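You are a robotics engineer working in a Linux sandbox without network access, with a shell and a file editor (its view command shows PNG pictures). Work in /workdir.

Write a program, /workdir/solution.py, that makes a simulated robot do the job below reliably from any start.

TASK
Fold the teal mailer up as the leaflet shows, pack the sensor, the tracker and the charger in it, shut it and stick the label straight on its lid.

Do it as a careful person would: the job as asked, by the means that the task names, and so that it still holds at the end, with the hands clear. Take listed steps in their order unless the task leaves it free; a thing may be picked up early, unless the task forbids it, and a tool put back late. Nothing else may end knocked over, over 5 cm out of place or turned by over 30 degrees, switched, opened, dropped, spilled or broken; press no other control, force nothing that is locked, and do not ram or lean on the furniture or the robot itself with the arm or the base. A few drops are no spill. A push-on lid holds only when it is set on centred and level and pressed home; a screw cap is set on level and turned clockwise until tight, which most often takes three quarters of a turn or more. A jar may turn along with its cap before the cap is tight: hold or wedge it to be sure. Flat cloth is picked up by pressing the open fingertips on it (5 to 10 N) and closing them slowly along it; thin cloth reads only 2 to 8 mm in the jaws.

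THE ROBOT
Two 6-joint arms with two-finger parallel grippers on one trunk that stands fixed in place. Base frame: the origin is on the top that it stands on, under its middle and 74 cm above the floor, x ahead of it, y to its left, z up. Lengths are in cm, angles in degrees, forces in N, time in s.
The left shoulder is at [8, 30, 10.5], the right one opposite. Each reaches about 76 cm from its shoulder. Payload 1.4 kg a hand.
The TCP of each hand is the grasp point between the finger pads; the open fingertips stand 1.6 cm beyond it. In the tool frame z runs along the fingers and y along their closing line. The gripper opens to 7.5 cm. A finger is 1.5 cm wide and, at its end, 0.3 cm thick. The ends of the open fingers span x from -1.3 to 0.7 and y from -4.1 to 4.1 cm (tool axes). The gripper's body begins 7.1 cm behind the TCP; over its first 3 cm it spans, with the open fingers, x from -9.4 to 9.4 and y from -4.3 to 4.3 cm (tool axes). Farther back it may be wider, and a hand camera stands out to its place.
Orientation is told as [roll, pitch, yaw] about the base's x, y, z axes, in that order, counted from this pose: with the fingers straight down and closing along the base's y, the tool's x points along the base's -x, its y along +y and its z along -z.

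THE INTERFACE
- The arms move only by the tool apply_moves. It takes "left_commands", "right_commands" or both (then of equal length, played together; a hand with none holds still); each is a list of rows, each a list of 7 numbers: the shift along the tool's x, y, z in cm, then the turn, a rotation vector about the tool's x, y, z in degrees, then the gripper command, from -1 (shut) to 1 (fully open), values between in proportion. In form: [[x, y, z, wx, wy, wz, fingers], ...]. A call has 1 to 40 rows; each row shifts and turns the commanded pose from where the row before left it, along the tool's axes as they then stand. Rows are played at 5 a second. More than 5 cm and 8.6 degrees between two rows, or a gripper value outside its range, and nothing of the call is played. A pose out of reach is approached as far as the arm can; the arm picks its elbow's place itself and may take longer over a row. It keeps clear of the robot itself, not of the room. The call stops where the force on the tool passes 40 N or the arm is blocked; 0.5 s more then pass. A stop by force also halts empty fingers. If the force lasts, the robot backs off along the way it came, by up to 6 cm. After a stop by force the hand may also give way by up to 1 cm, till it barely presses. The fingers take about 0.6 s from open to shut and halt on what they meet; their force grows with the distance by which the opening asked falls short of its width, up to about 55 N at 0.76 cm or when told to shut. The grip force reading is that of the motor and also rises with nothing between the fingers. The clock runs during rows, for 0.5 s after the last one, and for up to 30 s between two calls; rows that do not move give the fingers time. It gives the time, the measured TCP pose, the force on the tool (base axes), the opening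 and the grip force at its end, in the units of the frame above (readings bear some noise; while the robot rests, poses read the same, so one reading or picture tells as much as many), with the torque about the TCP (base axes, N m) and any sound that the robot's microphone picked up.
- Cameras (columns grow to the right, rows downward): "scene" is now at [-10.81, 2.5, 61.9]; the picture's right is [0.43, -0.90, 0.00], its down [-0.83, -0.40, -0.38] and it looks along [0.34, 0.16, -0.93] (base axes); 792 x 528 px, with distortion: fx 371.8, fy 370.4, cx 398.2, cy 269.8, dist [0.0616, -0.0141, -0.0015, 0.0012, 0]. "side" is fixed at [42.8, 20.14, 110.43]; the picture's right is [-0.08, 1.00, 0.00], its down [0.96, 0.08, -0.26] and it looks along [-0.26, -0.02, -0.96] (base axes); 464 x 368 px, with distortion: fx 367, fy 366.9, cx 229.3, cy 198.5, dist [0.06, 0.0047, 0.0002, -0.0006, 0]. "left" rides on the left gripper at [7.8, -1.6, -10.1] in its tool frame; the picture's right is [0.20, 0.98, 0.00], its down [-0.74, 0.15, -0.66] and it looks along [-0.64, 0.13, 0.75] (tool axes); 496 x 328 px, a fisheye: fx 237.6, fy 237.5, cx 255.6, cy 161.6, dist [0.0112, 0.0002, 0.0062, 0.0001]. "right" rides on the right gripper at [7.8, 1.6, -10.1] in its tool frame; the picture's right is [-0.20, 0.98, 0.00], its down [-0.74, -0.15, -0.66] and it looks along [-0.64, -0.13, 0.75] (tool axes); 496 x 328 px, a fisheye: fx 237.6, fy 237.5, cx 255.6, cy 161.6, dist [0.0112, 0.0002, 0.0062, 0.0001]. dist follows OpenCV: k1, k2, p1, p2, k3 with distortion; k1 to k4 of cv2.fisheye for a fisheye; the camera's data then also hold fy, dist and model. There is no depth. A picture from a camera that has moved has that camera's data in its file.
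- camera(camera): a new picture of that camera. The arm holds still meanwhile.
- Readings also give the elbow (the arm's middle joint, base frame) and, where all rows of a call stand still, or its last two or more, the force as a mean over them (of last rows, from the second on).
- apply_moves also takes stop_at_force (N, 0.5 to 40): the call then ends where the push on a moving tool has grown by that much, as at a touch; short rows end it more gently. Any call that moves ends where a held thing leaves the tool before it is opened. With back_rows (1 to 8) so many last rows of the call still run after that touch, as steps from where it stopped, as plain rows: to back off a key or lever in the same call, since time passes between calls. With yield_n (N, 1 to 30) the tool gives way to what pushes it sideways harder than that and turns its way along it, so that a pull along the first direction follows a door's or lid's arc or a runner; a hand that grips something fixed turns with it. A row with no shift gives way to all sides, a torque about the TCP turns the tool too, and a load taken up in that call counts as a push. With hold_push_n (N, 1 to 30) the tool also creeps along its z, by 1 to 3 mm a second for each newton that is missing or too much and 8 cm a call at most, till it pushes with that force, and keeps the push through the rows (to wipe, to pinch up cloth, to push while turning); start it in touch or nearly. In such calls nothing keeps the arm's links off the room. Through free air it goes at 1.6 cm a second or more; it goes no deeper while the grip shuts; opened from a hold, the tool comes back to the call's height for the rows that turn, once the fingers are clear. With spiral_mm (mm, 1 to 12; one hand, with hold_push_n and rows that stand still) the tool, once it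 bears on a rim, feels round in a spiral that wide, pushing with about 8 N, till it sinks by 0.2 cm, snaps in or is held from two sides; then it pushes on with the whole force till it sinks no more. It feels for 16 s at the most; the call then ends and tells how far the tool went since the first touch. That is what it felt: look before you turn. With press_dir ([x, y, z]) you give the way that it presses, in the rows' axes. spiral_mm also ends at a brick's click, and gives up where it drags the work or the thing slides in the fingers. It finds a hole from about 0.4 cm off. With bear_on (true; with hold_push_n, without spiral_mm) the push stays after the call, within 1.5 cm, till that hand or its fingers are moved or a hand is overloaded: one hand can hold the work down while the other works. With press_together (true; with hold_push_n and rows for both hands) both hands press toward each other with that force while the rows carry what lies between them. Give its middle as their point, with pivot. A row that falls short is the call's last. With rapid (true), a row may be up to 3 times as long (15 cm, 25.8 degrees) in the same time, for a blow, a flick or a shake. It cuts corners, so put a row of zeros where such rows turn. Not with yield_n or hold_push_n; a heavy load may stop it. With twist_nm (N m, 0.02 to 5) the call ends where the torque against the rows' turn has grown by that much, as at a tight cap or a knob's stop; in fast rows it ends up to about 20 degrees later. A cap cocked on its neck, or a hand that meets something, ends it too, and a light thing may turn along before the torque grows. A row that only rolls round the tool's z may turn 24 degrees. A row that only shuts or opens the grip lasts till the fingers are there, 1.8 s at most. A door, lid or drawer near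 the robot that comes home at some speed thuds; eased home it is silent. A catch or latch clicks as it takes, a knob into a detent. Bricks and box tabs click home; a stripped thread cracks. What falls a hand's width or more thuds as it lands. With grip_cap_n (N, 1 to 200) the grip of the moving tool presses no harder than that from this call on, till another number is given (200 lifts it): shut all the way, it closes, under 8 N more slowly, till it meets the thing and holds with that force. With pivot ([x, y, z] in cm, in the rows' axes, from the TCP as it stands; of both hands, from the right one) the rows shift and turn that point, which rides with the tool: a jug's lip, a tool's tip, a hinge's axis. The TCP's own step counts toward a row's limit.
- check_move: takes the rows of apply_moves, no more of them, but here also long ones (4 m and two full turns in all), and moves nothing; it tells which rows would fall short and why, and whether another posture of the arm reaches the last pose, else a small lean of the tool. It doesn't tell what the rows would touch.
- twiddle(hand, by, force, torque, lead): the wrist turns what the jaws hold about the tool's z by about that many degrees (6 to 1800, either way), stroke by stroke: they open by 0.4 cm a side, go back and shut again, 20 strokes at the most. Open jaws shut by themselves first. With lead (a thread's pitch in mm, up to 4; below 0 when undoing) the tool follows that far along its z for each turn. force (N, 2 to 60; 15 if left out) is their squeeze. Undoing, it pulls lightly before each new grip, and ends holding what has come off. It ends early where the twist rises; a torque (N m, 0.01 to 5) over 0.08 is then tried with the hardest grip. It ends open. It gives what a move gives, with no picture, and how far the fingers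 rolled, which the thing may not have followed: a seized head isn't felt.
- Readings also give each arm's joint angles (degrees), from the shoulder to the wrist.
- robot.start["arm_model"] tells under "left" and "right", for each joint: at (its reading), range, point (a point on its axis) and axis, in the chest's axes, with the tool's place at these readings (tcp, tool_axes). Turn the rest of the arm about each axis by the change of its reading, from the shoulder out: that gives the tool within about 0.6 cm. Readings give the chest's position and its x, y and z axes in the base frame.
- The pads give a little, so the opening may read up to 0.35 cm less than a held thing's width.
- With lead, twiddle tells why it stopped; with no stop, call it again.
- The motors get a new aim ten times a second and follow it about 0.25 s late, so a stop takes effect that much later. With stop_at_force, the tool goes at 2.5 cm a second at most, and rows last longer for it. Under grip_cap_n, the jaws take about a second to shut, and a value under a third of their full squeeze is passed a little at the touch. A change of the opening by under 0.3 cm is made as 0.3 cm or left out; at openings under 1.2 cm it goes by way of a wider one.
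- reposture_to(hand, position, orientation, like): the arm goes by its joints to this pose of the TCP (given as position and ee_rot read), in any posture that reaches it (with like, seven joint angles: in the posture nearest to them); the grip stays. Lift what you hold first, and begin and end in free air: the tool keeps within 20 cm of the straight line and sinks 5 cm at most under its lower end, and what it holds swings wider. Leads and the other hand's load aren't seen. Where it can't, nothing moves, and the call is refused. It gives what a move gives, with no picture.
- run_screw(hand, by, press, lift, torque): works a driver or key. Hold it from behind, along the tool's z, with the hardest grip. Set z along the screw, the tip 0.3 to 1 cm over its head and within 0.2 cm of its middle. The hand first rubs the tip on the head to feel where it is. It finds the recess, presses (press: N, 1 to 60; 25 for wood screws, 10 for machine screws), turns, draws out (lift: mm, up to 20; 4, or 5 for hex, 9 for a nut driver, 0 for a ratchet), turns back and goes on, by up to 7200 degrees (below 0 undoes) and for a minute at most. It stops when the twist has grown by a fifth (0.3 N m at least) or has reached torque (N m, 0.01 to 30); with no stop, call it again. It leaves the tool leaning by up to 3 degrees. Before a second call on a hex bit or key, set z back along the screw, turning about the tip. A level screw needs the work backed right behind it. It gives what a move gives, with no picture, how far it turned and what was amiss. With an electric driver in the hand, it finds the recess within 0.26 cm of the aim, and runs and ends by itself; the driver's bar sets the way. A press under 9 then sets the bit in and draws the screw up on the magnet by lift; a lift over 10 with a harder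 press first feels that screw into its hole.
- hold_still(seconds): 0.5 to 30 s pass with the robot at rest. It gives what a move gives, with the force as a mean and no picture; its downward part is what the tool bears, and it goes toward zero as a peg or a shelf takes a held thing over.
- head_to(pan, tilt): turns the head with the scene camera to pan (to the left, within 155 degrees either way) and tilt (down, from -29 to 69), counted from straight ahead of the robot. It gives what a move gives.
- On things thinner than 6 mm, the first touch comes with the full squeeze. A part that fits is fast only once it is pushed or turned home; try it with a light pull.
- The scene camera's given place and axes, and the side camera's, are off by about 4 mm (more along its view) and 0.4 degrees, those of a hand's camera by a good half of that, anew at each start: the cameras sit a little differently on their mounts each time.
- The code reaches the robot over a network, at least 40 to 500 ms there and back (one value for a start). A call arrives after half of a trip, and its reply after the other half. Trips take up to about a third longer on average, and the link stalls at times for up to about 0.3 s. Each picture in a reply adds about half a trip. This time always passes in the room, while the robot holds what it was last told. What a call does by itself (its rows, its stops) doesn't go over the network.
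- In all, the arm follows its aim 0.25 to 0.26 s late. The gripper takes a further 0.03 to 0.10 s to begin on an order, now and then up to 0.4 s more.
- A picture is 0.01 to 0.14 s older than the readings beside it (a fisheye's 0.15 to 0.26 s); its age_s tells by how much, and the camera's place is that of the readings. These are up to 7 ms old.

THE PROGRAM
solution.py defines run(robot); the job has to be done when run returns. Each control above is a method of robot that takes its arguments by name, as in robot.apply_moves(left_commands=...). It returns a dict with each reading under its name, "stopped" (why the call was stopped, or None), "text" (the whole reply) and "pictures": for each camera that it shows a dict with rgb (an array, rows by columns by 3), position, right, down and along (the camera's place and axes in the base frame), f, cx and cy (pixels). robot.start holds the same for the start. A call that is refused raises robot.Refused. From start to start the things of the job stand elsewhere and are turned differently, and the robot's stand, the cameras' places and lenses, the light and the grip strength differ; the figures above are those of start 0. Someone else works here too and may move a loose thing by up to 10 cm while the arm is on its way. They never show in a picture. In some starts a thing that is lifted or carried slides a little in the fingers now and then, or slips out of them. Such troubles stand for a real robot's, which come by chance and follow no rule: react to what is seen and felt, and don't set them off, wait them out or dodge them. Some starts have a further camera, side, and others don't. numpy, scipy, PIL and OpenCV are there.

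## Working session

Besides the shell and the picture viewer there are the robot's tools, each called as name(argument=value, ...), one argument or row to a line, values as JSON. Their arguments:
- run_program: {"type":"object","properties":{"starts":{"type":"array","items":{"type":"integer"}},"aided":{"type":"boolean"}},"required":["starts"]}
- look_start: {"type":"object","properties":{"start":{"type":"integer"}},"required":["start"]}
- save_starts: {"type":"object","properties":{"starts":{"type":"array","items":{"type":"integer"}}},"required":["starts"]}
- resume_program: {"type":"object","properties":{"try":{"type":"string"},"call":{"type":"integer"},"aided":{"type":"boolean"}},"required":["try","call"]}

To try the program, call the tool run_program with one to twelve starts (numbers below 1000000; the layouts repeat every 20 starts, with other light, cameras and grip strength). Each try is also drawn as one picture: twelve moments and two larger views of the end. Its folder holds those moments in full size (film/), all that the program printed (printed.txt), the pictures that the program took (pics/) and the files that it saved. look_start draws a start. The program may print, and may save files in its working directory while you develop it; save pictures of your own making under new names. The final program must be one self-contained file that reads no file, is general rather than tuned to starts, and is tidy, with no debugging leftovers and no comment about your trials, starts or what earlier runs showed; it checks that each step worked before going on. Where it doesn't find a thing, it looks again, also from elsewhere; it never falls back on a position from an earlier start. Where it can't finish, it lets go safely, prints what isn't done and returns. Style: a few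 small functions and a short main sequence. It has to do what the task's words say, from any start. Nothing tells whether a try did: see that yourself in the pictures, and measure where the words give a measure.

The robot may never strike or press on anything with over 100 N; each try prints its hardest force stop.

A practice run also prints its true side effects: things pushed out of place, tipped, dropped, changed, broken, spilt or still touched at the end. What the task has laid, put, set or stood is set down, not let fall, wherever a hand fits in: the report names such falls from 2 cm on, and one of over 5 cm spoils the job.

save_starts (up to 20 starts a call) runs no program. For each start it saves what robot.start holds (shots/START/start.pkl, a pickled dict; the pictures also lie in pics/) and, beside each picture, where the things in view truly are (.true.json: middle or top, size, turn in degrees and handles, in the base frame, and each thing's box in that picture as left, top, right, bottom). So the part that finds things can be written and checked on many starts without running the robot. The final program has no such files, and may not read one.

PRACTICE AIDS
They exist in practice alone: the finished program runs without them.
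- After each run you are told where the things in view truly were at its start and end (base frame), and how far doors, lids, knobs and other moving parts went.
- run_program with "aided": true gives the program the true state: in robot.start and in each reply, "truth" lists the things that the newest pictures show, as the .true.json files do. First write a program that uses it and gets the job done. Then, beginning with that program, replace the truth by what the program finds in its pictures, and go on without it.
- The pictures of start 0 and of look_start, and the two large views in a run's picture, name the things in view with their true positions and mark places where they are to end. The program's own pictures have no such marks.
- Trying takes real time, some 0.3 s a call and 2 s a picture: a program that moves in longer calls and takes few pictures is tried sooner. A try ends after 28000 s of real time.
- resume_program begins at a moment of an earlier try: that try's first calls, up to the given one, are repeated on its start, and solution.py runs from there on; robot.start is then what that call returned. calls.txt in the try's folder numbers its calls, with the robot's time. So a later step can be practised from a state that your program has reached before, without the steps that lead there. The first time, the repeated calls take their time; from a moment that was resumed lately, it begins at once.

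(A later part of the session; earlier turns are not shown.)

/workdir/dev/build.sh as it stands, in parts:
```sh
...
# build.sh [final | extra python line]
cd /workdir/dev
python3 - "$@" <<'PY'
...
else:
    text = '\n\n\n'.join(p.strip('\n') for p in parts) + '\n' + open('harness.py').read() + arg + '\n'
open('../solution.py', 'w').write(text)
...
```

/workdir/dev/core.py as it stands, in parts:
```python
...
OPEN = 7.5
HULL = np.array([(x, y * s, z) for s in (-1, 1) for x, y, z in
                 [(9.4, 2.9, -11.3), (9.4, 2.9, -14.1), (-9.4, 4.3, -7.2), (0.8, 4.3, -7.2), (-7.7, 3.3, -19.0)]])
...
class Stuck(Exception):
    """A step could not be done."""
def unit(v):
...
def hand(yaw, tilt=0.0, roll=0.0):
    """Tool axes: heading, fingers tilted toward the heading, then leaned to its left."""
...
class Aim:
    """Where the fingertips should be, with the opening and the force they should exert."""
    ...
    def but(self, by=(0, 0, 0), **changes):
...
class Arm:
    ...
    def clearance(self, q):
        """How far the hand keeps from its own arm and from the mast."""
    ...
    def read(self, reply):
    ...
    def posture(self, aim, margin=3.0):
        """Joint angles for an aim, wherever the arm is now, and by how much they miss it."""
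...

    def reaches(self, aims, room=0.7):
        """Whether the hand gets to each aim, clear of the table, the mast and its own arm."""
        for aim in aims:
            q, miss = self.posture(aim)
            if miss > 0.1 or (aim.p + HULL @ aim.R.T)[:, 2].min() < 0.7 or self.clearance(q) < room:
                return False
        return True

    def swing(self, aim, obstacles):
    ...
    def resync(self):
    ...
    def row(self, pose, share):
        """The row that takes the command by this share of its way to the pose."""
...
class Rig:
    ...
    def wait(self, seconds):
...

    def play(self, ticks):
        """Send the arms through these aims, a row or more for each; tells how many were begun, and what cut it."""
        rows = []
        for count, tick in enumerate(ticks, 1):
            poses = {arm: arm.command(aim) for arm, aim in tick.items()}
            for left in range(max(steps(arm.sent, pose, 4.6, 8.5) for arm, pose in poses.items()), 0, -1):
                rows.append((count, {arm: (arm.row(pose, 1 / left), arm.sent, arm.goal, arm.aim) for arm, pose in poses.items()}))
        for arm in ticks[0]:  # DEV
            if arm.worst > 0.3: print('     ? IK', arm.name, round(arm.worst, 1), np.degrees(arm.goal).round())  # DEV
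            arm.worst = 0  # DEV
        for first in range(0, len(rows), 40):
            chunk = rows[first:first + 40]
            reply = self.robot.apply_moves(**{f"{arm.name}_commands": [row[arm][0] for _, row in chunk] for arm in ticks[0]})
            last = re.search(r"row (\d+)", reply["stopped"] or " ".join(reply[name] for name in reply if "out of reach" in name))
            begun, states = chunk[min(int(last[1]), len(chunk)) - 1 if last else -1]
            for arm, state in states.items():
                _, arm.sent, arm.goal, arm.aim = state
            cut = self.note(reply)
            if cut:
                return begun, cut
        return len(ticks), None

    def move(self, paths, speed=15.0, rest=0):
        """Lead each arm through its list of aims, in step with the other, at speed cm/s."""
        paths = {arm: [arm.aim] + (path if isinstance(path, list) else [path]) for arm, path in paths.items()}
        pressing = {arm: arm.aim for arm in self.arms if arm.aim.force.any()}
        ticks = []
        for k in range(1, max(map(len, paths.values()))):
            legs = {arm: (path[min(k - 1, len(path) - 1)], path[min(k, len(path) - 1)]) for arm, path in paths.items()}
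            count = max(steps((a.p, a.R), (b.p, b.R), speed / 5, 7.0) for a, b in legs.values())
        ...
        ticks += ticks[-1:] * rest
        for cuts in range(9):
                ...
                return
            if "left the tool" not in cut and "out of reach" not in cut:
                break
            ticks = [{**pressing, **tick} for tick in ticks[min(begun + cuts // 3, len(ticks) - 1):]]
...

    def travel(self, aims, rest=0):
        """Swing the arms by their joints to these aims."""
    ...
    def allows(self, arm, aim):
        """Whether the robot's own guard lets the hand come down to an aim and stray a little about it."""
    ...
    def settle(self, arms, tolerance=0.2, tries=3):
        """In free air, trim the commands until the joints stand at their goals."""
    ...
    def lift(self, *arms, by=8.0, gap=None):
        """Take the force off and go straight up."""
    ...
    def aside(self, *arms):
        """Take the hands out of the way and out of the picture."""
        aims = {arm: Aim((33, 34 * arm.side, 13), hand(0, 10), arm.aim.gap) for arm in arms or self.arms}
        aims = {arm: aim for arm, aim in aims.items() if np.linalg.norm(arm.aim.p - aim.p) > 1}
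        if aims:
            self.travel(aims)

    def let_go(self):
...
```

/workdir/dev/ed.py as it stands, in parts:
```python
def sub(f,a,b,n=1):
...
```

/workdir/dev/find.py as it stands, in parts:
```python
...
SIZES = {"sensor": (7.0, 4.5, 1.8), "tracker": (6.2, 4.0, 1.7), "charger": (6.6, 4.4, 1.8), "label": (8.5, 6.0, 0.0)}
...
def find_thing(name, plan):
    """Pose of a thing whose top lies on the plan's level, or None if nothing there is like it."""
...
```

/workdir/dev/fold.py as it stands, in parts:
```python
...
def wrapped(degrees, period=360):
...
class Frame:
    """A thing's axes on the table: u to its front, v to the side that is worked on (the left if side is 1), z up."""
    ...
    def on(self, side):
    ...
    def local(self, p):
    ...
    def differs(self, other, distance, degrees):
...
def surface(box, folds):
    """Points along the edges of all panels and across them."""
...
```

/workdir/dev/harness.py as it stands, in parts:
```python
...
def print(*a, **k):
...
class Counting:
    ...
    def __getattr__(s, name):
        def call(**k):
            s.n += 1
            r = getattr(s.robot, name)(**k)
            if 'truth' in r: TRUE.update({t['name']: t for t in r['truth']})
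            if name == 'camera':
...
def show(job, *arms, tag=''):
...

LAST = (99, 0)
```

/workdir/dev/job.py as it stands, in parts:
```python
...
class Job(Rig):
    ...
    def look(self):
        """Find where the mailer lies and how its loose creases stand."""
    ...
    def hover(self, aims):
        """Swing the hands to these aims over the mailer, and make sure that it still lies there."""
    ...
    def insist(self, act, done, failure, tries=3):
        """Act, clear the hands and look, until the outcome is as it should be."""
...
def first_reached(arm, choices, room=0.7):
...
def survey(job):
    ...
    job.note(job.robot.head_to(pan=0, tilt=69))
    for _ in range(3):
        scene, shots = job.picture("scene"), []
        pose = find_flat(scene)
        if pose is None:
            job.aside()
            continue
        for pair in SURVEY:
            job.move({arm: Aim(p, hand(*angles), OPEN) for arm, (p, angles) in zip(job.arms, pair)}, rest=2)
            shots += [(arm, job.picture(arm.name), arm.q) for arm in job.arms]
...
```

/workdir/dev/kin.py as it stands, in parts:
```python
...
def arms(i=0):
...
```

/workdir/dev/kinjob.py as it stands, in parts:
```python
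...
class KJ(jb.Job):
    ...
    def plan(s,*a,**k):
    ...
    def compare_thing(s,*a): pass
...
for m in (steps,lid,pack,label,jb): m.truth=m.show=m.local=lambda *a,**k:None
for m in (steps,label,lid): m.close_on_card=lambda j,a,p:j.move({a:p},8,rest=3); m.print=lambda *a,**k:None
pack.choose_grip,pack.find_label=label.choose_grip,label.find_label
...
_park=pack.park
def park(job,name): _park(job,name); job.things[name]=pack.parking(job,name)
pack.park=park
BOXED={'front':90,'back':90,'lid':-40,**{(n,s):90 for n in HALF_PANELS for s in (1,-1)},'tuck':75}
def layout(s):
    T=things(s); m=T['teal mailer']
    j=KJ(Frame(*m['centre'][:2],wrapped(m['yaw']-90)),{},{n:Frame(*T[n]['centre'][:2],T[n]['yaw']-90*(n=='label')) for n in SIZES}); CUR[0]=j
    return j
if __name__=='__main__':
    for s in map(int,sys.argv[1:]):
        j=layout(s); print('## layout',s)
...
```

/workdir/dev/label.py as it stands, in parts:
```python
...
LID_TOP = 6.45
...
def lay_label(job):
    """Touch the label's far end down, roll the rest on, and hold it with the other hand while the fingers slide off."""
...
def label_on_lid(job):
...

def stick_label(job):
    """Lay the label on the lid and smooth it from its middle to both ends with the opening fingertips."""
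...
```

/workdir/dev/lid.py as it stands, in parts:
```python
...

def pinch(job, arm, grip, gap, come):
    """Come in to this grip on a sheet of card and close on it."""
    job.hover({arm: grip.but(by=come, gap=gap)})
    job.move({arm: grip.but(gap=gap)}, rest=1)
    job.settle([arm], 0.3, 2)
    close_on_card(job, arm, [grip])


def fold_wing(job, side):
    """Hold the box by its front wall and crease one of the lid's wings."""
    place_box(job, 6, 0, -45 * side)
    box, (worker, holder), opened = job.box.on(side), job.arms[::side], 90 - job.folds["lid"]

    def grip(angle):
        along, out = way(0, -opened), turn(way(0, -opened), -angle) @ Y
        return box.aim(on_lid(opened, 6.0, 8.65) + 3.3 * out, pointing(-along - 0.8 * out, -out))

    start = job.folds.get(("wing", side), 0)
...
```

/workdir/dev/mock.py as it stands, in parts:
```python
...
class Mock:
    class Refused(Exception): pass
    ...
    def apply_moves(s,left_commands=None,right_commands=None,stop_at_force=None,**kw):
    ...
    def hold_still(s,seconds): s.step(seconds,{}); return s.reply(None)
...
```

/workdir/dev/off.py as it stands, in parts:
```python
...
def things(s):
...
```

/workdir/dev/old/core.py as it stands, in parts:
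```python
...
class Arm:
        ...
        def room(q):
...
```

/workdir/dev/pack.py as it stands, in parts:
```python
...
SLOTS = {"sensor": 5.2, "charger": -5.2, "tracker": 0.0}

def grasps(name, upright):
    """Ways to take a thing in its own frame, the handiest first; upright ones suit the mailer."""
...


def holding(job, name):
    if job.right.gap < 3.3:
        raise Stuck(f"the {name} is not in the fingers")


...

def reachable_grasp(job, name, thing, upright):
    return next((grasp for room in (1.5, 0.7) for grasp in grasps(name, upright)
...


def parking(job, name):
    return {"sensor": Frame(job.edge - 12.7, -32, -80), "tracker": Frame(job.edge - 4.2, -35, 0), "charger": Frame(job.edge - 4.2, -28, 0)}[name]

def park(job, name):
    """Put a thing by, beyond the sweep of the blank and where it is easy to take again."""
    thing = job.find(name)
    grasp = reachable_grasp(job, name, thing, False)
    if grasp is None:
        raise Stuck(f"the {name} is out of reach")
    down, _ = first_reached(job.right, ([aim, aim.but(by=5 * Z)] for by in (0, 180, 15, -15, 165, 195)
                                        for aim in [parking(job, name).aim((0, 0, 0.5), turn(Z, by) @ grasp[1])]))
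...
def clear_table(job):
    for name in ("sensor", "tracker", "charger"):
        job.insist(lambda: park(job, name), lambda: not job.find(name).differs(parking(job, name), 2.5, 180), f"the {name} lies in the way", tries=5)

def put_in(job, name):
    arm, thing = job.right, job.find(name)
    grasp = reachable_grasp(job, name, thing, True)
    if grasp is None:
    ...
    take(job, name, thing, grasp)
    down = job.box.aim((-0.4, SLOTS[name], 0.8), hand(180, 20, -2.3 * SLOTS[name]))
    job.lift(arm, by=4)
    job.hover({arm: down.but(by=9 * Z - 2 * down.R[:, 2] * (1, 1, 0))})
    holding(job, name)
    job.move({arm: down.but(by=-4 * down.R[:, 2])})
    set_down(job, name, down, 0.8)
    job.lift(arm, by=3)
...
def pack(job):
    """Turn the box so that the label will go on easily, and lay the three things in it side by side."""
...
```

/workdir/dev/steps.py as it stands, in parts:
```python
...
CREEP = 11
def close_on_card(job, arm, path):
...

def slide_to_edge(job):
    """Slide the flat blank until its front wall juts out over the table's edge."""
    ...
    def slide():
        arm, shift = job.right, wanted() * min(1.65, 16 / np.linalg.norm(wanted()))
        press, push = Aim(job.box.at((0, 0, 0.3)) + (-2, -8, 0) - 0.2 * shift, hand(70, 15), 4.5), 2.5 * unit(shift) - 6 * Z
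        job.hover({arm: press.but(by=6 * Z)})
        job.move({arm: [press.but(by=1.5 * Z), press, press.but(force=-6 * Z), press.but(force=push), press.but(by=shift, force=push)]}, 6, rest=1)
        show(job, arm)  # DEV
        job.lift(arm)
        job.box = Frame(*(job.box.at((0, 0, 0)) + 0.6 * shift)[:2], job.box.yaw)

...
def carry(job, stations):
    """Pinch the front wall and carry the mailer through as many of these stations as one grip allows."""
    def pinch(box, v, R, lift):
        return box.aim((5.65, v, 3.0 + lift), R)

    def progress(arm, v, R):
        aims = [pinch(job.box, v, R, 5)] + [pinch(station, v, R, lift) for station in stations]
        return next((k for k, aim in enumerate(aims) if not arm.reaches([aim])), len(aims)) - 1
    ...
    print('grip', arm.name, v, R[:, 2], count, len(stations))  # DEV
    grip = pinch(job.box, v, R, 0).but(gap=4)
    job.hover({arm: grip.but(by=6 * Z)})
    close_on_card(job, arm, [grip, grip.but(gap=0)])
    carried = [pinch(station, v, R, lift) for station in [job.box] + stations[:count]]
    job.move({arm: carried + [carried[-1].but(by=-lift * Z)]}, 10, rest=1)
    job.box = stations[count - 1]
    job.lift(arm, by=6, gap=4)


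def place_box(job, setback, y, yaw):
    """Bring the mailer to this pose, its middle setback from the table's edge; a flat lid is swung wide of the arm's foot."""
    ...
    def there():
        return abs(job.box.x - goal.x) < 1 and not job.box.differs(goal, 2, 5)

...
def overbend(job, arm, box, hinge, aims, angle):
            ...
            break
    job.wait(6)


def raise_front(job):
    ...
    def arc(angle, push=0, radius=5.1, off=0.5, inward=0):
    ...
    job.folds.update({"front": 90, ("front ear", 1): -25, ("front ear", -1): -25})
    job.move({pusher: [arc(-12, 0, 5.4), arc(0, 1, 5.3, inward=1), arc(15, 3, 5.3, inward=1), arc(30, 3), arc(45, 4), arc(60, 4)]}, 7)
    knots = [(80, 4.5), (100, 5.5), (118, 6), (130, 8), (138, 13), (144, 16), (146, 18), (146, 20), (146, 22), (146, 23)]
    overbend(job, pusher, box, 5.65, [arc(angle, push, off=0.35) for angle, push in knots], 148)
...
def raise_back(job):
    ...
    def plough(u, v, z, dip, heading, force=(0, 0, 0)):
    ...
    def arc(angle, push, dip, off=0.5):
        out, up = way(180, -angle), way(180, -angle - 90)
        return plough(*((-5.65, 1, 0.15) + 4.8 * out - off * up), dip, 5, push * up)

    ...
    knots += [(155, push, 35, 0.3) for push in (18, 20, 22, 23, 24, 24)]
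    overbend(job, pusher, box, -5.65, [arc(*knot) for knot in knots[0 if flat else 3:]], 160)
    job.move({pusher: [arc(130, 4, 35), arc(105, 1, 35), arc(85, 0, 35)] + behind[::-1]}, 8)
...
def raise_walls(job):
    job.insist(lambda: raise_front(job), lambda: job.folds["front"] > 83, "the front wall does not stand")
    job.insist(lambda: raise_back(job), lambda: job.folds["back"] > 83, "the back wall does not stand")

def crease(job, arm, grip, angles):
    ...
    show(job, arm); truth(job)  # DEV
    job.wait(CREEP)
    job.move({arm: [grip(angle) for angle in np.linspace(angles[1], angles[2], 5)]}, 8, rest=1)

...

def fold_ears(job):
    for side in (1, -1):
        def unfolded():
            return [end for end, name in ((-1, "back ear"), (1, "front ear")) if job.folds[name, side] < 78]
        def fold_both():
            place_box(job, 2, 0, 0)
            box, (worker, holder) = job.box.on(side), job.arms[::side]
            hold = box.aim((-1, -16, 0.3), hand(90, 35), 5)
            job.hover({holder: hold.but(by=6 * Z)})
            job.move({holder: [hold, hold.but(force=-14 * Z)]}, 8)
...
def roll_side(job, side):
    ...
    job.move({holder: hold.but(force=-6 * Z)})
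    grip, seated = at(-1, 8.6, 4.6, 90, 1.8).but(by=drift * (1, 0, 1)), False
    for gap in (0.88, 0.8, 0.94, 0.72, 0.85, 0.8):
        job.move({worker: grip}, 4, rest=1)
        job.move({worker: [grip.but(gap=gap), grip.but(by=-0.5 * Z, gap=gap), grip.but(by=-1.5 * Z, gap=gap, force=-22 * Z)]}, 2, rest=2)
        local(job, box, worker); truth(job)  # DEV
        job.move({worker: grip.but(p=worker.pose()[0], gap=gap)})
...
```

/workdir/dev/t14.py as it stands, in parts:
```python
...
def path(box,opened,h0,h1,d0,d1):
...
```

```bash
cd /workdir/dev; cat ed.py; mkdir -p old/c11; cp core.py job.py steps.py lid.py pack.py label.py main.py old/c11/; cat > /tmp/e1.py <<'E'
import sys; sys.path.insert(0,'/workdir/dev')
from ed import sub
sub('core.py','''    def reaches(self, aims, room=0.7):
        """Whether the hand gets to each aim, clear of the table, the mast and its own arm."""
        for aim in aims:
            q, miss = self.posture(aim)
            if miss > 0.1 or (aim.p + HULL @ aim.R.T)[:, 2].min() < 0.7 or self.clearance(q) < room:
                return False
        return True
''','''    def room(self, aim):
        """The hand's clearance at an aim; there is none if it does not get there or meets the table."""
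        q, miss = self.posture(aim)
        return -np.inf if miss > 0.1 or (aim.p + HULL @ aim.R.T)[:, 2].min() < 0.7 else self.clearance(q)

    def reaches(self, aims, room=0.7):
        return all(self.room(aim) > room for aim in aims)
''')
sub('core.py','''    def play(self, ticks):''','''    def recover(self):
        """After a call that broke off, tell each arm to stay where it stands."""
        reply = self.robot.hold_still(seconds=0.5)
        for arm in self.arms:
            position, orientation, like = (reply[f"{arm.name}_{reading}"] for reading in ("position", "ee_rot", "joint angles"))
            with suppress(self.robot.Refused):
                self.robot.reposture_to(hand=arm.name, position=position, orientation=orientation, like=like)
            arm.read(reply)
            arm.resync()

    def play(self, ticks):''')
sub('core.py','''            reply = self.robot.apply_moves(**{f"{arm.name}_commands": [row[arm][0] for _, row in chunk] for arm in ticks[0]})
''','''            try:
                reply = self.robot.apply_moves(**{f"{arm.name}_commands": [row[arm][0] for _, row in chunk] for arm in ticks[0]})
            except self.robot.Refused as why:
                print('  REFUSED', why, [(a.name, np.round([row[a][0] for _, row in chunk], 2).tolist()) for a in ticks[0]])  # DEV
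                self.recover()
                off = [sum(np.linalg.norm(arm.aim.p - state[3].p) for arm, state in states.items()) for _, states in chunk]
                return chunk[np.argmin(off)][0], f"the call broke off: {why}"
''')
sub('core.py','''            if "left the tool" not in cut and "out of reach" not in cut:
''','''            if not re.search("left the tool|out of reach|broke off", cut):
''')
sub('core.py','''        aims = {arm: Aim((33, 34 * arm.side, 13), hand(0, 10), arm.aim.gap) for arm in arms or self.arms}
        aims = {arm: aim for arm, aim in aims.items() if np.linalg.norm(arm.aim.p - aim.p) > 1}
        if aims:
            self.travel(aims)
''','''        for _ in range(3):
            aims = {arm: Aim((33, 34 * arm.side, 13), hand(0, 10), arm.aim.gap) for arm in arms or self.arms}
            aims = {arm: aim for arm, aim in aims.items() if np.linalg.norm(arm.aim.p - aim.p) > 1}
            if not aims:
                return
            with suppress(Stuck):
                self.travel(aims)
''')
# steps
sub('steps.py','''def slide_to_edge(job):''','''def pinch(job, arm, grip, gap, come):
    """Come in to this grip on a sheet of card and close on it."""
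    job.hover({arm: grip.but(by=come, gap=gap)})
    job.move({arm: grip.but(gap=gap)}, 10, rest=1)
    job.settle([arm], 0.3, 2)
    close_on_card(job, arm, [grip])


def drag(job, arm, press, shift):
    """Press on what lies under this aim and slide it along."""
    push = 2.5 * unit(shift) - 6 * Z
    job.move({arm: [press.but(by=1.5 * Z), press, press.but(force=-6 * Z), press.but(force=push), press.but(by=shift, force=push)]}, 6, rest=1)
    show(job, arm)  # DEV
    job.lift(arm)


def slide_to_edge(job):''')
sub('lid.py','''def pinch(job, arm, grip, gap, come):
    """Come in to this grip on a sheet of card and close on it."""
    job.hover({arm: grip.but(by=come, gap=gap)})
    job.move({arm: grip.but(gap=gap)}, rest=1)
    job.settle([arm], 0.3, 2)
    close_on_card(job, arm, [grip])


''','')
sub('steps.py','''        press, push = Aim(job.box.at((0, 0, 0.3)) + (-2, -8, 0) - 0.2 * shift, hand(70, 15), 4.5), 2.5 * unit(shift) - 6 * Z
        job.hover({arm: press.but(by=6 * Z)})
        job.move({arm: [press.but(by=1.5 * Z), press, press.but(force=-6 * Z), press.but(force=push), press.but(by=shift, force=push)]}, 6, rest=1)
        show(job, arm)  # DEV
        job.lift(arm)
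''','''        ahead = Aim(job.box.at((-5, 0, 0.3)) + 4 * unit(shift), hand(70, 15), 4.5)
        above, press, _ = first_reached(arm, ([aim.but(by=6 * Z), aim, aim.but(by=shift)] for y in (0, 3, 6, 9) for aim in [ahead.but(by=-y * Y)]), 2)
        job.hover({arm: above})
        drag(job, arm, press, shift)
''')
sub('steps.py','''    def pinch(box, v, R, lift):
        return box.aim((5.65, v, 3.0 + lift), R)

    def progress(arm, v, R):
        aims = [pinch(job.box, v, R, 5)] + [pinch(station, v, R, lift) for station in stations]''','''    def on_wall(box, v, R, lift):
        return box.aim((5.65, v, 3.0 + lift), R)

    def progress(arm, v, R):
        aims = [on_wall(job.box, v, R, 5)] + [on_wall(station, v, R, lift) for station in stations]''')
sub('steps.py','''    grip = pinch(job.box, v, R, 0).but(gap=4)
    job.hover({arm: grip.but(by=6 * Z)})
    close_on_card(job, arm, [grip, grip.but(gap=0)])
    carried = [pinch(station, v, R, lift) for station in [job.box] + stations[:count]]
    job.move({arm: carried + [carried[-1].but(by=-lift * Z)]}, 10, rest=1)
    job.box = stations[count - 1]
''','''    pinch(job, arm, on_wall(job.box, v, R, 0), 4, 6 * Z)
    job.move({arm: [on_wall(station, v, R, lift) for station in [job.box] + stations[:count]]}, 10)
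    job.box = stations[count - 1]
    job.move({arm: on_wall(job.box, v, R, 0.6)}, 5, rest=1)
    job.settle([arm], 0.25, 2)
    job.move({arm: on_wall(job.box, v, R, 0)}, 3, rest=1)
    show(job, arm)  # DEV
''')
sub('steps.py','''def place_box(job, setback, y, yaw):''','''def place_box(job, setback, y, yaw, slack=1.0):''')
sub('steps.py','''        return abs(job.box.x - goal.x) < 1 and not job.box.differs(goal, 2, 5)''','''        return abs(job.box.x - goal.x) < slack and not job.box.differs(goal, 2 * slack, 5 * slack)''')
sub('steps.py','''    job.wait(6)
''','''    job.wait(CREEP)
''')
sub('steps.py','''    job.move({pusher: [arc(-12, 0, 5.4), arc(0, 1, 5.3, inward=1), arc(15, 3, 5.3, inward=1), arc(30, 3), arc(45, 4), arc(60, 4)]}, 7)
''','''    job.move({pusher: arc(-13, 0, 4.8)}, 7, rest=2)
    local(job, box, pusher)  # DEV
    job.move({pusher: [arc(0, 1, 4.8, inward=1), arc(15, 3, 5, inward=1), arc(30, 3), arc(45, 4), arc(60, 4)]}, 7)
    local(job, box, pusher)  # DEV
''')
sub('steps.py','''        return plough(*((-5.65, 1, 0.15) + 4.8 * out - off * up), dip, 5, push * up)''','''        return plough(*((-5.65, 1, 0.15) + 5.4 * out - off * up), dip, 5, push * up)''')
sub('steps.py','''knots[0 if flat else 3:]], 160)''','''knots[0 if flat else 3:]], 166)''')
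sub('steps.py','''job.folds["back"] > 83,''','''job.folds["back"] > 85,''')
sub('steps.py','''def fold_ears(job):
    for side in (1, -1):''','''def fold_ears(job):
    place_box(job, 2.3, 0, 0)
    for side in (1, -1):''')
sub('steps.py','''            place_box(job, 2, 0, 0)
            box, (worker, holder) = job.box.on(side), job.arms[::side]
            hold = box.aim((-1, -16''','''            place_box(job, 2.3, 0, 0, slack=1.7)
            box, (worker, holder) = job.box.on(side), job.arms[::side]
            hold = box.aim((-1, -16''')
sub('steps.py','''    place_box(job, 2, 0, 0)
    box, (worker, holder) = job.box.on(side), job.arms[::side]

    def at(''','''    juts_out = job.box.on(side).at((4, 23, 0))[0] > job.edge + 0.2
    place_box(job, 2, 0, -2 * side, slack=1.6 if juts_out else 0.6)
    box, (worker, holder) = job.box.on(side), job.arms[::side]

    def at(''')
sub('steps.py','''    grip, seated = at(-1, 8.6, 4.6, 90, 1.8).but(by=drift * (1, 0, 1)), False
    for gap in (0.88, 0.8, 0.94, 0.72, 0.85, 0.8):
        job.move({worker: grip}, 4, rest=1)
        job.move({worker: [grip.but(gap=gap), grip.but(by=-0.5 * Z, gap=gap), grip.but(by=-1.5 * Z, gap=gap, force=-22 * Z)]}, 2, rest=2)
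''','''    seated = False
    for height, gap in ((2.8, 0.88), (4.4, 0.8), (2.6, 0.78), (4.4, 0.94), (2.8, 0.85), (3.6, 0.72)):
        height, gap = (4.6, 0.94) if seated else (height, gap)
        grip = at(0, 8.6, height, 90, 1.8).but(by=drift * Z)
        job.move({worker: grip}, 4, rest=1)
        job.move({worker: [grip.but(gap=gap)] * 4 + [grip.but(by=-0.5 * Z, gap=gap), grip.but(by=-1.5 * Z, gap=gap, force=-22 * Z)]}, 2, rest=2)
''')
# pack
sub('pack.py',open('pack.py').read().split('def grasps')[1].split('def holding')[0],'@@')
sub('pack.py','def grasps@@','')
sub('pack.py','''    if job.right.gap < 3.3:''','''    if abs(job.right.gap - SIZES[name][1]) > 0.8:''')
sub('pack.py',open('pack.py').read().split('def reachable_grasp')[1].split('def parking')[0],'''(job, name, thing, tilts, room):
    """The first grasp across a thing's width, told in its frame, that the right hand has room for."""
    for tilt in tilts:
        for heading in (0, 180):
            grasp = (0, 0, 0.5), hand(heading, tilt), SIZES[name][1] + 2.4
            aim = thing.aim(*grasp)
            if job.right.reaches([aim, aim.but(by=7 * Z)], room) and job.allows(job.right, aim):
                return grasp
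    return None


def draw_out(job, name, thing):
    """Slide a thing that lies too near the mast or the arm's foot toward the open table beside the mailer."""
    arm, top = job.right, thing.at((0, 0, SIZES[name][2]))
    shift = (23, min(-12, surface(job.box, job.folds)[:, 1].min() - 5), top[2]) - top
    shift *= min(1, 15 / np.linalg.norm(shift))
    press = max((Aim(top - 0.8 * unit(shift), hand(heading, tilt)) for heading in range(0, 360, 15) for tilt in (-15, 15)),
                key=lambda aim: min(arm.room(aim.but(by=by)) for by in (0, 5 * Z, shift)))
    job.travel({arm: press.but(by=5 * Z)})
    job.move({arm: press.but(by=1.5 * Z)}, 10, rest=1)
    job.settle([arm])
    drag(job, arm, press, shift)


''')
sub('pack.py','''    grasp = reachable_grasp(job, name, thing, False)
    if grasp is None:
        raise Stuck(f"the {name} is out of reach")
''','''    grasp = reachable_grasp(job, name, thing, (20, 10, 0, -10, -20), 3)
    if grasp is None:
        draw_out(job, name, thing)
        return
''')
sub('pack.py','''reachable_grasp(job, name, thing, True)''','''reachable_grasp(job, name, thing, (20, 10, 30), 0.7)''')
sub('pack.py','''    down = job.box.aim((-0.4, SLOTS[name], 0.8), hand(180, 20, -2.3 * SLOTS[name]))
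    job.lift(arm, by=4)
    job.hover({arm: down.but(by=9 * Z - 2 * down.R[:, 2] * (1, 1, 0))})
''','''    job.lift(arm, by=4)
    job.look()
    down = job.box.aim((-0.4, SLOTS[name], 0.8), hand(180, 20, -2.3 * SLOTS[name]))
    job.travel({arm: down.but(by=9 * Z - 2 * down.R[:, 2] * (1, 1, 0))})
''')
# label
sub('label.py',open('label.py').read().split('def stick_label(job):')[1].split('    job.lift(arm, by=4)')[0],'''
    """Lay the label on the lid and dab it down from its middle to both ends."""
    job.insist(lambda: lay_label(job), lambda: label_on_lid(job), "the label is not on the lid")
    arm, label = job.right, label_on_lid(job)
    label = Frame(label.x, label.y, job.box.yaw + wrapped(label.yaw - job.box.yaw, 180))
    dabs = [label.aim((u, 0, LID_TOP), hand(180, 15), 3) for u in (0, 1.2, 2.4, 3.6, -1.2, -2.4, -3.6)]
    job.travel({arm: dabs[0].but(by=3 * Z)})
    for dab in dabs:
        above, pressed = dab.but(by=1.2 * Z), dab.but(force=-7 * Z)
        job.move({arm: [above, above, dab, pressed, pressed, pressed, pressed]}, 6)
        local(job, label, arm)  # DEV
        job.move({arm: [dab, above]}, 6)
''')
E
python3 /tmp/e1.py && sed -n 1,75p pack.py; grep -n "SIZES =" find.py
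```

```text
def sub(f,a,b,n=1):
    s=open(f).read(); assert s.count(a)>=1,(f,a); open(f,'w').write(s.replace(a,b) if n==0 else s.replace(a,b,n))
from lid import *

SLOTS = {"sensor": 5.2, "charger": -5.2, "tracker": 0.0}


def holding(job, name):
    if abs(job.right.gap - SIZES[name][1]) > 0.8:
        raise Stuck(f"the {name} is not in the fingers")


def take(job, name, thing, grasp):
    """Come down on a thing, after a closer look from the hand, grasp it and lift it a little."""
    arm = job.right
    job.travel({arm: thing.aim(*grasp).but(by=7 * Z)}, rest=2)
    closer = find_thing(name, job.plan((thing.x, thing.y), 16, SIZES[name][2], arm))
    job.compare_thing(name, closer, arm)  # DEV
    if closer:
        closer = Frame(closer.x, closer.y, thing.yaw + wrapped(closer.yaw - thing.yaw, 180))
        if closer.differs(thing, 2, 15):
            raise Stuck(f"the {name} has been moved")
    aim = (closer or thing).aim(*grasp)
    job.move({arm: aim.but(by=2.5 * Z)}, 10, rest=1)
    job.settle([arm])
    if np.linalg.norm((arm.pose()[0] - aim.p)[:2]) > 0.8:
        raise Stuck(f"the hand does not get over the {name}")
    job.move({arm: [aim, aim, aim.but(gap=0)]}, 8, rest=4)
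    show(job, arm, tag=name)  # DEV
    job.lift(arm, by=5)
    holding(job, name)


def set_down(job, name, aim, opening):
    arm = job.right
    job.move({arm: aim.but(by=1.5 * Z)}, 10, rest=1)
    job.settle([arm])
    job.move({arm: [aim, aim.but(force=-3 * Z)]}, 5, rest=1)
    show(job, arm, tag='down')  # DEV
    holding(job, name)
    loose = aim.but(gap=arm.gap + opening)
    job.move({arm: [loose] * 3 + [loose.but(by=-3 * aim.R[:, 2]), loose.but(by=5 * Z - 3 * aim.R[:, 2])]})


def reachable_grasp(job, name, thing, tilts, room):
    """The first grasp across a thing's width, told in its frame, that the right hand has room for."""
    for tilt in tilts:
        for heading in (0, 180):
            grasp = (0, 0, 0.5), hand(heading, tilt), SIZES[name][1] + 2.4
            aim = thing.aim(*grasp)
            if job.right.reaches([aim, aim.but(by=7 * Z)], room) and job.allows(job.right, aim):
                return grasp
    return None


def draw_out(job, name, thing):
    """Slide a thing that lies too near the mast or the arm's foot toward the open table beside the mailer."""
    arm, top = job.right, thing.at((0, 0, SIZES[name][2]))
    shift = (23, min(-12, surface(job.box, job.folds)[:, 1].min() - 5), top[2]) - top
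    shift *= min(1, 15 / np.linalg.norm(shift))
    press = max((Aim(top - 0.8 * unit(shift), hand(heading, tilt)) for heading in range(0, 360, 15) for tilt in (-15, 15)),
                key=lambda aim: min(arm.room(aim.but(by=by)) for by in (0, 5 * Z, shift)))
    job.travel({arm: press.but(by=5 * Z)})
    job.move({arm: press.but(by=1.5 * Z)}, 10, rest=1)
    job.settle([arm])
    drag(job, arm, press, shift)


def parking(job, name):
    return {"sensor": Frame(job.edge - 12.7, -32, -80), "tracker": Frame(job.edge - 4.2, -35, 0), "charger": Frame(job.edge - 4.2, -28, 0)}[name]


def park(job, name):
    """Put a thing by, beyond the sweep of the blank and where it is easy to take again."""
    thing = job.find(name)
    grasp = reachable_grasp(job, name, thing, (20, 10, 0, -10, -20), 3)
    if grasp is None:
125:SIZES = {"sensor": (7.0, 4.5, 1.8), "tracker": (6.2, 4.0, 1.7), "charger": (6.6, 4.4, 1.8), "label": (8.5, 6.0, 0.0)}
```

```bash
cd /workdir/dev; cat > /tmp/e2.py <<'E'
import sys; sys.path.insert(0,'/workdir/dev')
from ed import sub
sub('pack.py',open('pack.py').read().split('def take(job')[1].split('    job.move({arm: aim.but(by=2.5')[0],'''@@''')
sub('pack.py','def take(job@@','''def come_over(job, name, thing, grasp):
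    """Bring the hand over a thing and, after a closer look from it, down to just above; tells the aim on the thing."""
    arm = job.right
    job.travel({arm: thing.aim(*grasp).but(by=7 * Z, gap=OPEN)}, rest=2)
    closer = find_thing(name, job.plan((thing.x, thing.y), 16, SIZES[name][2], arm))
    job.compare_thing(name, closer, arm)  # DEV
    if closer:
        closer = Frame(closer.x, closer.y, thing.yaw + wrapped(closer.yaw - thing.yaw, 180))
        if closer.differs(thing, 2, 15):
            raise Stuck(f"the {name} has been moved")
    aim = (closer or thing).aim(*grasp)
''')
sub('pack.py','''        raise Stuck(f"the hand does not get over the {name}")
    job.move({arm: [aim, aim,''','''        raise Stuck(f"the hand does not get over the {name}")
    return aim


def take(job, name, thing, grasp):
    arm, aim = job.right, come_over(job, name, thing, grasp)
    job.move({arm: [aim, aim,''')
sub('pack.py',open('pack.py').read().split('    arm, top = job.right, thing.at')[1].split('def parking')[0],'@@')
sub('pack.py','    arm, top = job.right, thing.at@@','''    shift = (23, min(-12, surface(job.box, job.folds)[:, 1].min() - 5), 0) - thing.at((0, 0, 0))
    shift *= min(1, 15 / np.linalg.norm(shift))
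    presses = [((0, 0, SIZES[name][2]), hand(heading, tilt)) for heading in range(0, 360, 15) for tilt in (-15, 15)]
    press = max(presses, key=lambda press: min(job.right.room(thing.aim(*press).but(by=by)) for by in (0, 7 * Z, shift)))
    drag(job, job.right, come_over(job, name, thing, press), shift)


''')
sub('harness.py','''            r = getattr(s.robot, name)(**k)
''','''            if name == 'apply_moves' and BREAK and s.n >= BREAK[0] and len(next(iter(k.values()))) > 12:
                BREAK.pop(0); s.robot.apply_moves(**{a: b[:len(b) // 2] for a, b in k.items()}); raise s.Refused('fake')
            r = getattr(s.robot, name)(**k)
''')
sub('harness.py','LAST = (99, 0)','LAST, BREAK = (99, 0), []')
sub('kinjob.py','''def park(job,name): _park(job,name); job.things[name]=pack.parking(job,name)''','''def park(job,name):
    job.drawn=False; _park(job,name)
    if not job.drawn: job.things[name]=pack.parking(job,name)
_drag=pack.drag
def drag(job,arm,press,shift):
    _drag(job,arm,press,shift); job.drawn=True; print('   draw',press.p,shift)
    for n,t in job.things.items():
        if np.hypot(t.x-press.p[0],t.y-press.p[1])<1: job.things[n]=Frame(t.x+.6*shift[0],t.y+.6*shift[1],t.yaw)
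pack.drag=drag''')
sub('kinjob.py',"for m in (steps,label,lid): m.close","for m in (steps,label,lid,pack): m.close")
E
python3 /tmp/e2.py; (python3 kinjob.py 4 19 > /tmp/k1.txt 2>&1 &  python3 kinjob.py 11 14 > /tmp/k2.txt 2>&1; wait); cat /tmp/k1.txt /tmp/k2.txt | cut -c1-200
```

```text
## layout 4
   draw [ 4.4 -9.   1.8] [14.81 -2.39  0.  ]
  clear_table 337
  raise_walls 455 rz=-0.0@87 arms=1.6@354 lz=-2.5@315 lob=-1.1@351
  fold_ears 720 rob=-0.3@612 lob=-0.3@288
  roll_sides 250 rz=-2.5@157 lz=-2.5@32 arms=0.3@60 rob=-0.0@24 lob=-0.1@150
  fold_flaps 634 lmiss=-1.7@465 lJ4=1.5@464 arms=1.2@198 lob=-0.0@450 rmiss=-1.7@209 rJ4=1.5@208 rob=-1.1@192
  pack 414 rob=-0.5@255
  shut 167 lob=-1.3@78
  stick_label 342
## layout 19
   draw [  7.7 -10.    1.8] [14.87 -1.94  0.  ]
  clear_table 343
  raise_walls 448 rz=-0.0@87 arms=1.6@347 lz=-2.5@308 lob=-1.4@339
  fold_ears 720 rob=-0.3@612 lob=-0.3@288
  roll_sides 250 rz=-2.5@157 lz=-2.5@32 arms=0.3@60 rob=-0.0@24 lob=-0.1@150
  fold_flaps 634 lmiss=-1.7@465 lJ4=1.5@464 arms=1.2@198 lob=-0.0@450 rmiss=-1.7@209 rJ4=1.5@208 rob=-1.1@192
  pack 414 rob=-0.5@255
  shut 167 lob=-1.3@78
  stick_label 330
## layout 11
   draw [ 13.4 -19.8   1.7] [9.6  0.74 0.  ]
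   draw [  1.3 -14.4   1.8] [14.67 -3.15  0.  ]
   draw [ 10.1  -16.29   1.8 ] [12.9  -2.77  0.  ]
  clear_table 444
  raise_walls 463 rmiss=-2.6@42 arms=1.6@362 lmiss=-0.7@271 lJ4=1.5@179 lz=-2.5@323 lob=-1.4@354
  fold_ears 720 rob=-0.3@612 lob=-0.3@288
  roll_sides 250 rz=-2.5@157 lz=-2.5@32 arms=0.3@60 rob=-0.0@24 lob=-0.1@150
  fold_flaps 634 lmiss=-1.7@465 lJ4=1.5@464 arms=1.2@198 lob=-0.0@450 rmiss=-1.7@209 rJ4=1.5@208 rob=-1.1@192
  pack 414 rob=-0.5@255
  shut 167 lob=-1.3@78
  stick_label 357 lTob=2.0@20
## layout 14
   draw [  7.6 -14.6   1.8] [14.97 -0.91  0.  ]
  clear_table 356
  raise_walls 452 rmiss=-1.6@41 arms=1.6@351 lz=-2.5@312 lob=-1.1@348
  fold_ears 720 rob=-0.3@612 lob=-0.3@288
  roll_sides 250 rz=-2.5@157 lz=-2.5@32 arms=0.3@60 rob=-0.0@24 lob=-0.1@150
  fold_flaps 634 lmiss=-1.7@465 lJ4=1.5@464 arms=1.2@198 lob=-0.0@450 rmiss=-1.7@209 rJ4=1.5@208 rob=-1.1@192
  pack 346 rob=-0.5@234
  shut 157 rclr=0.9@53 lob=-1.4@69
  stick_label 318 lclr=0.7@50 lTob=1.5@29 arms=3.3@140 lob=-0.3@117
```

```bash
cd /workdir/dev; sed -i 's/f"the {name} lies in the way", tries=5)/f"the {name} lies in the way", tries=7)/' pack.py; ./build.sh 'LAST,BREAK=(2,2),[20,29]'
```

```text
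1706 solution.py
```

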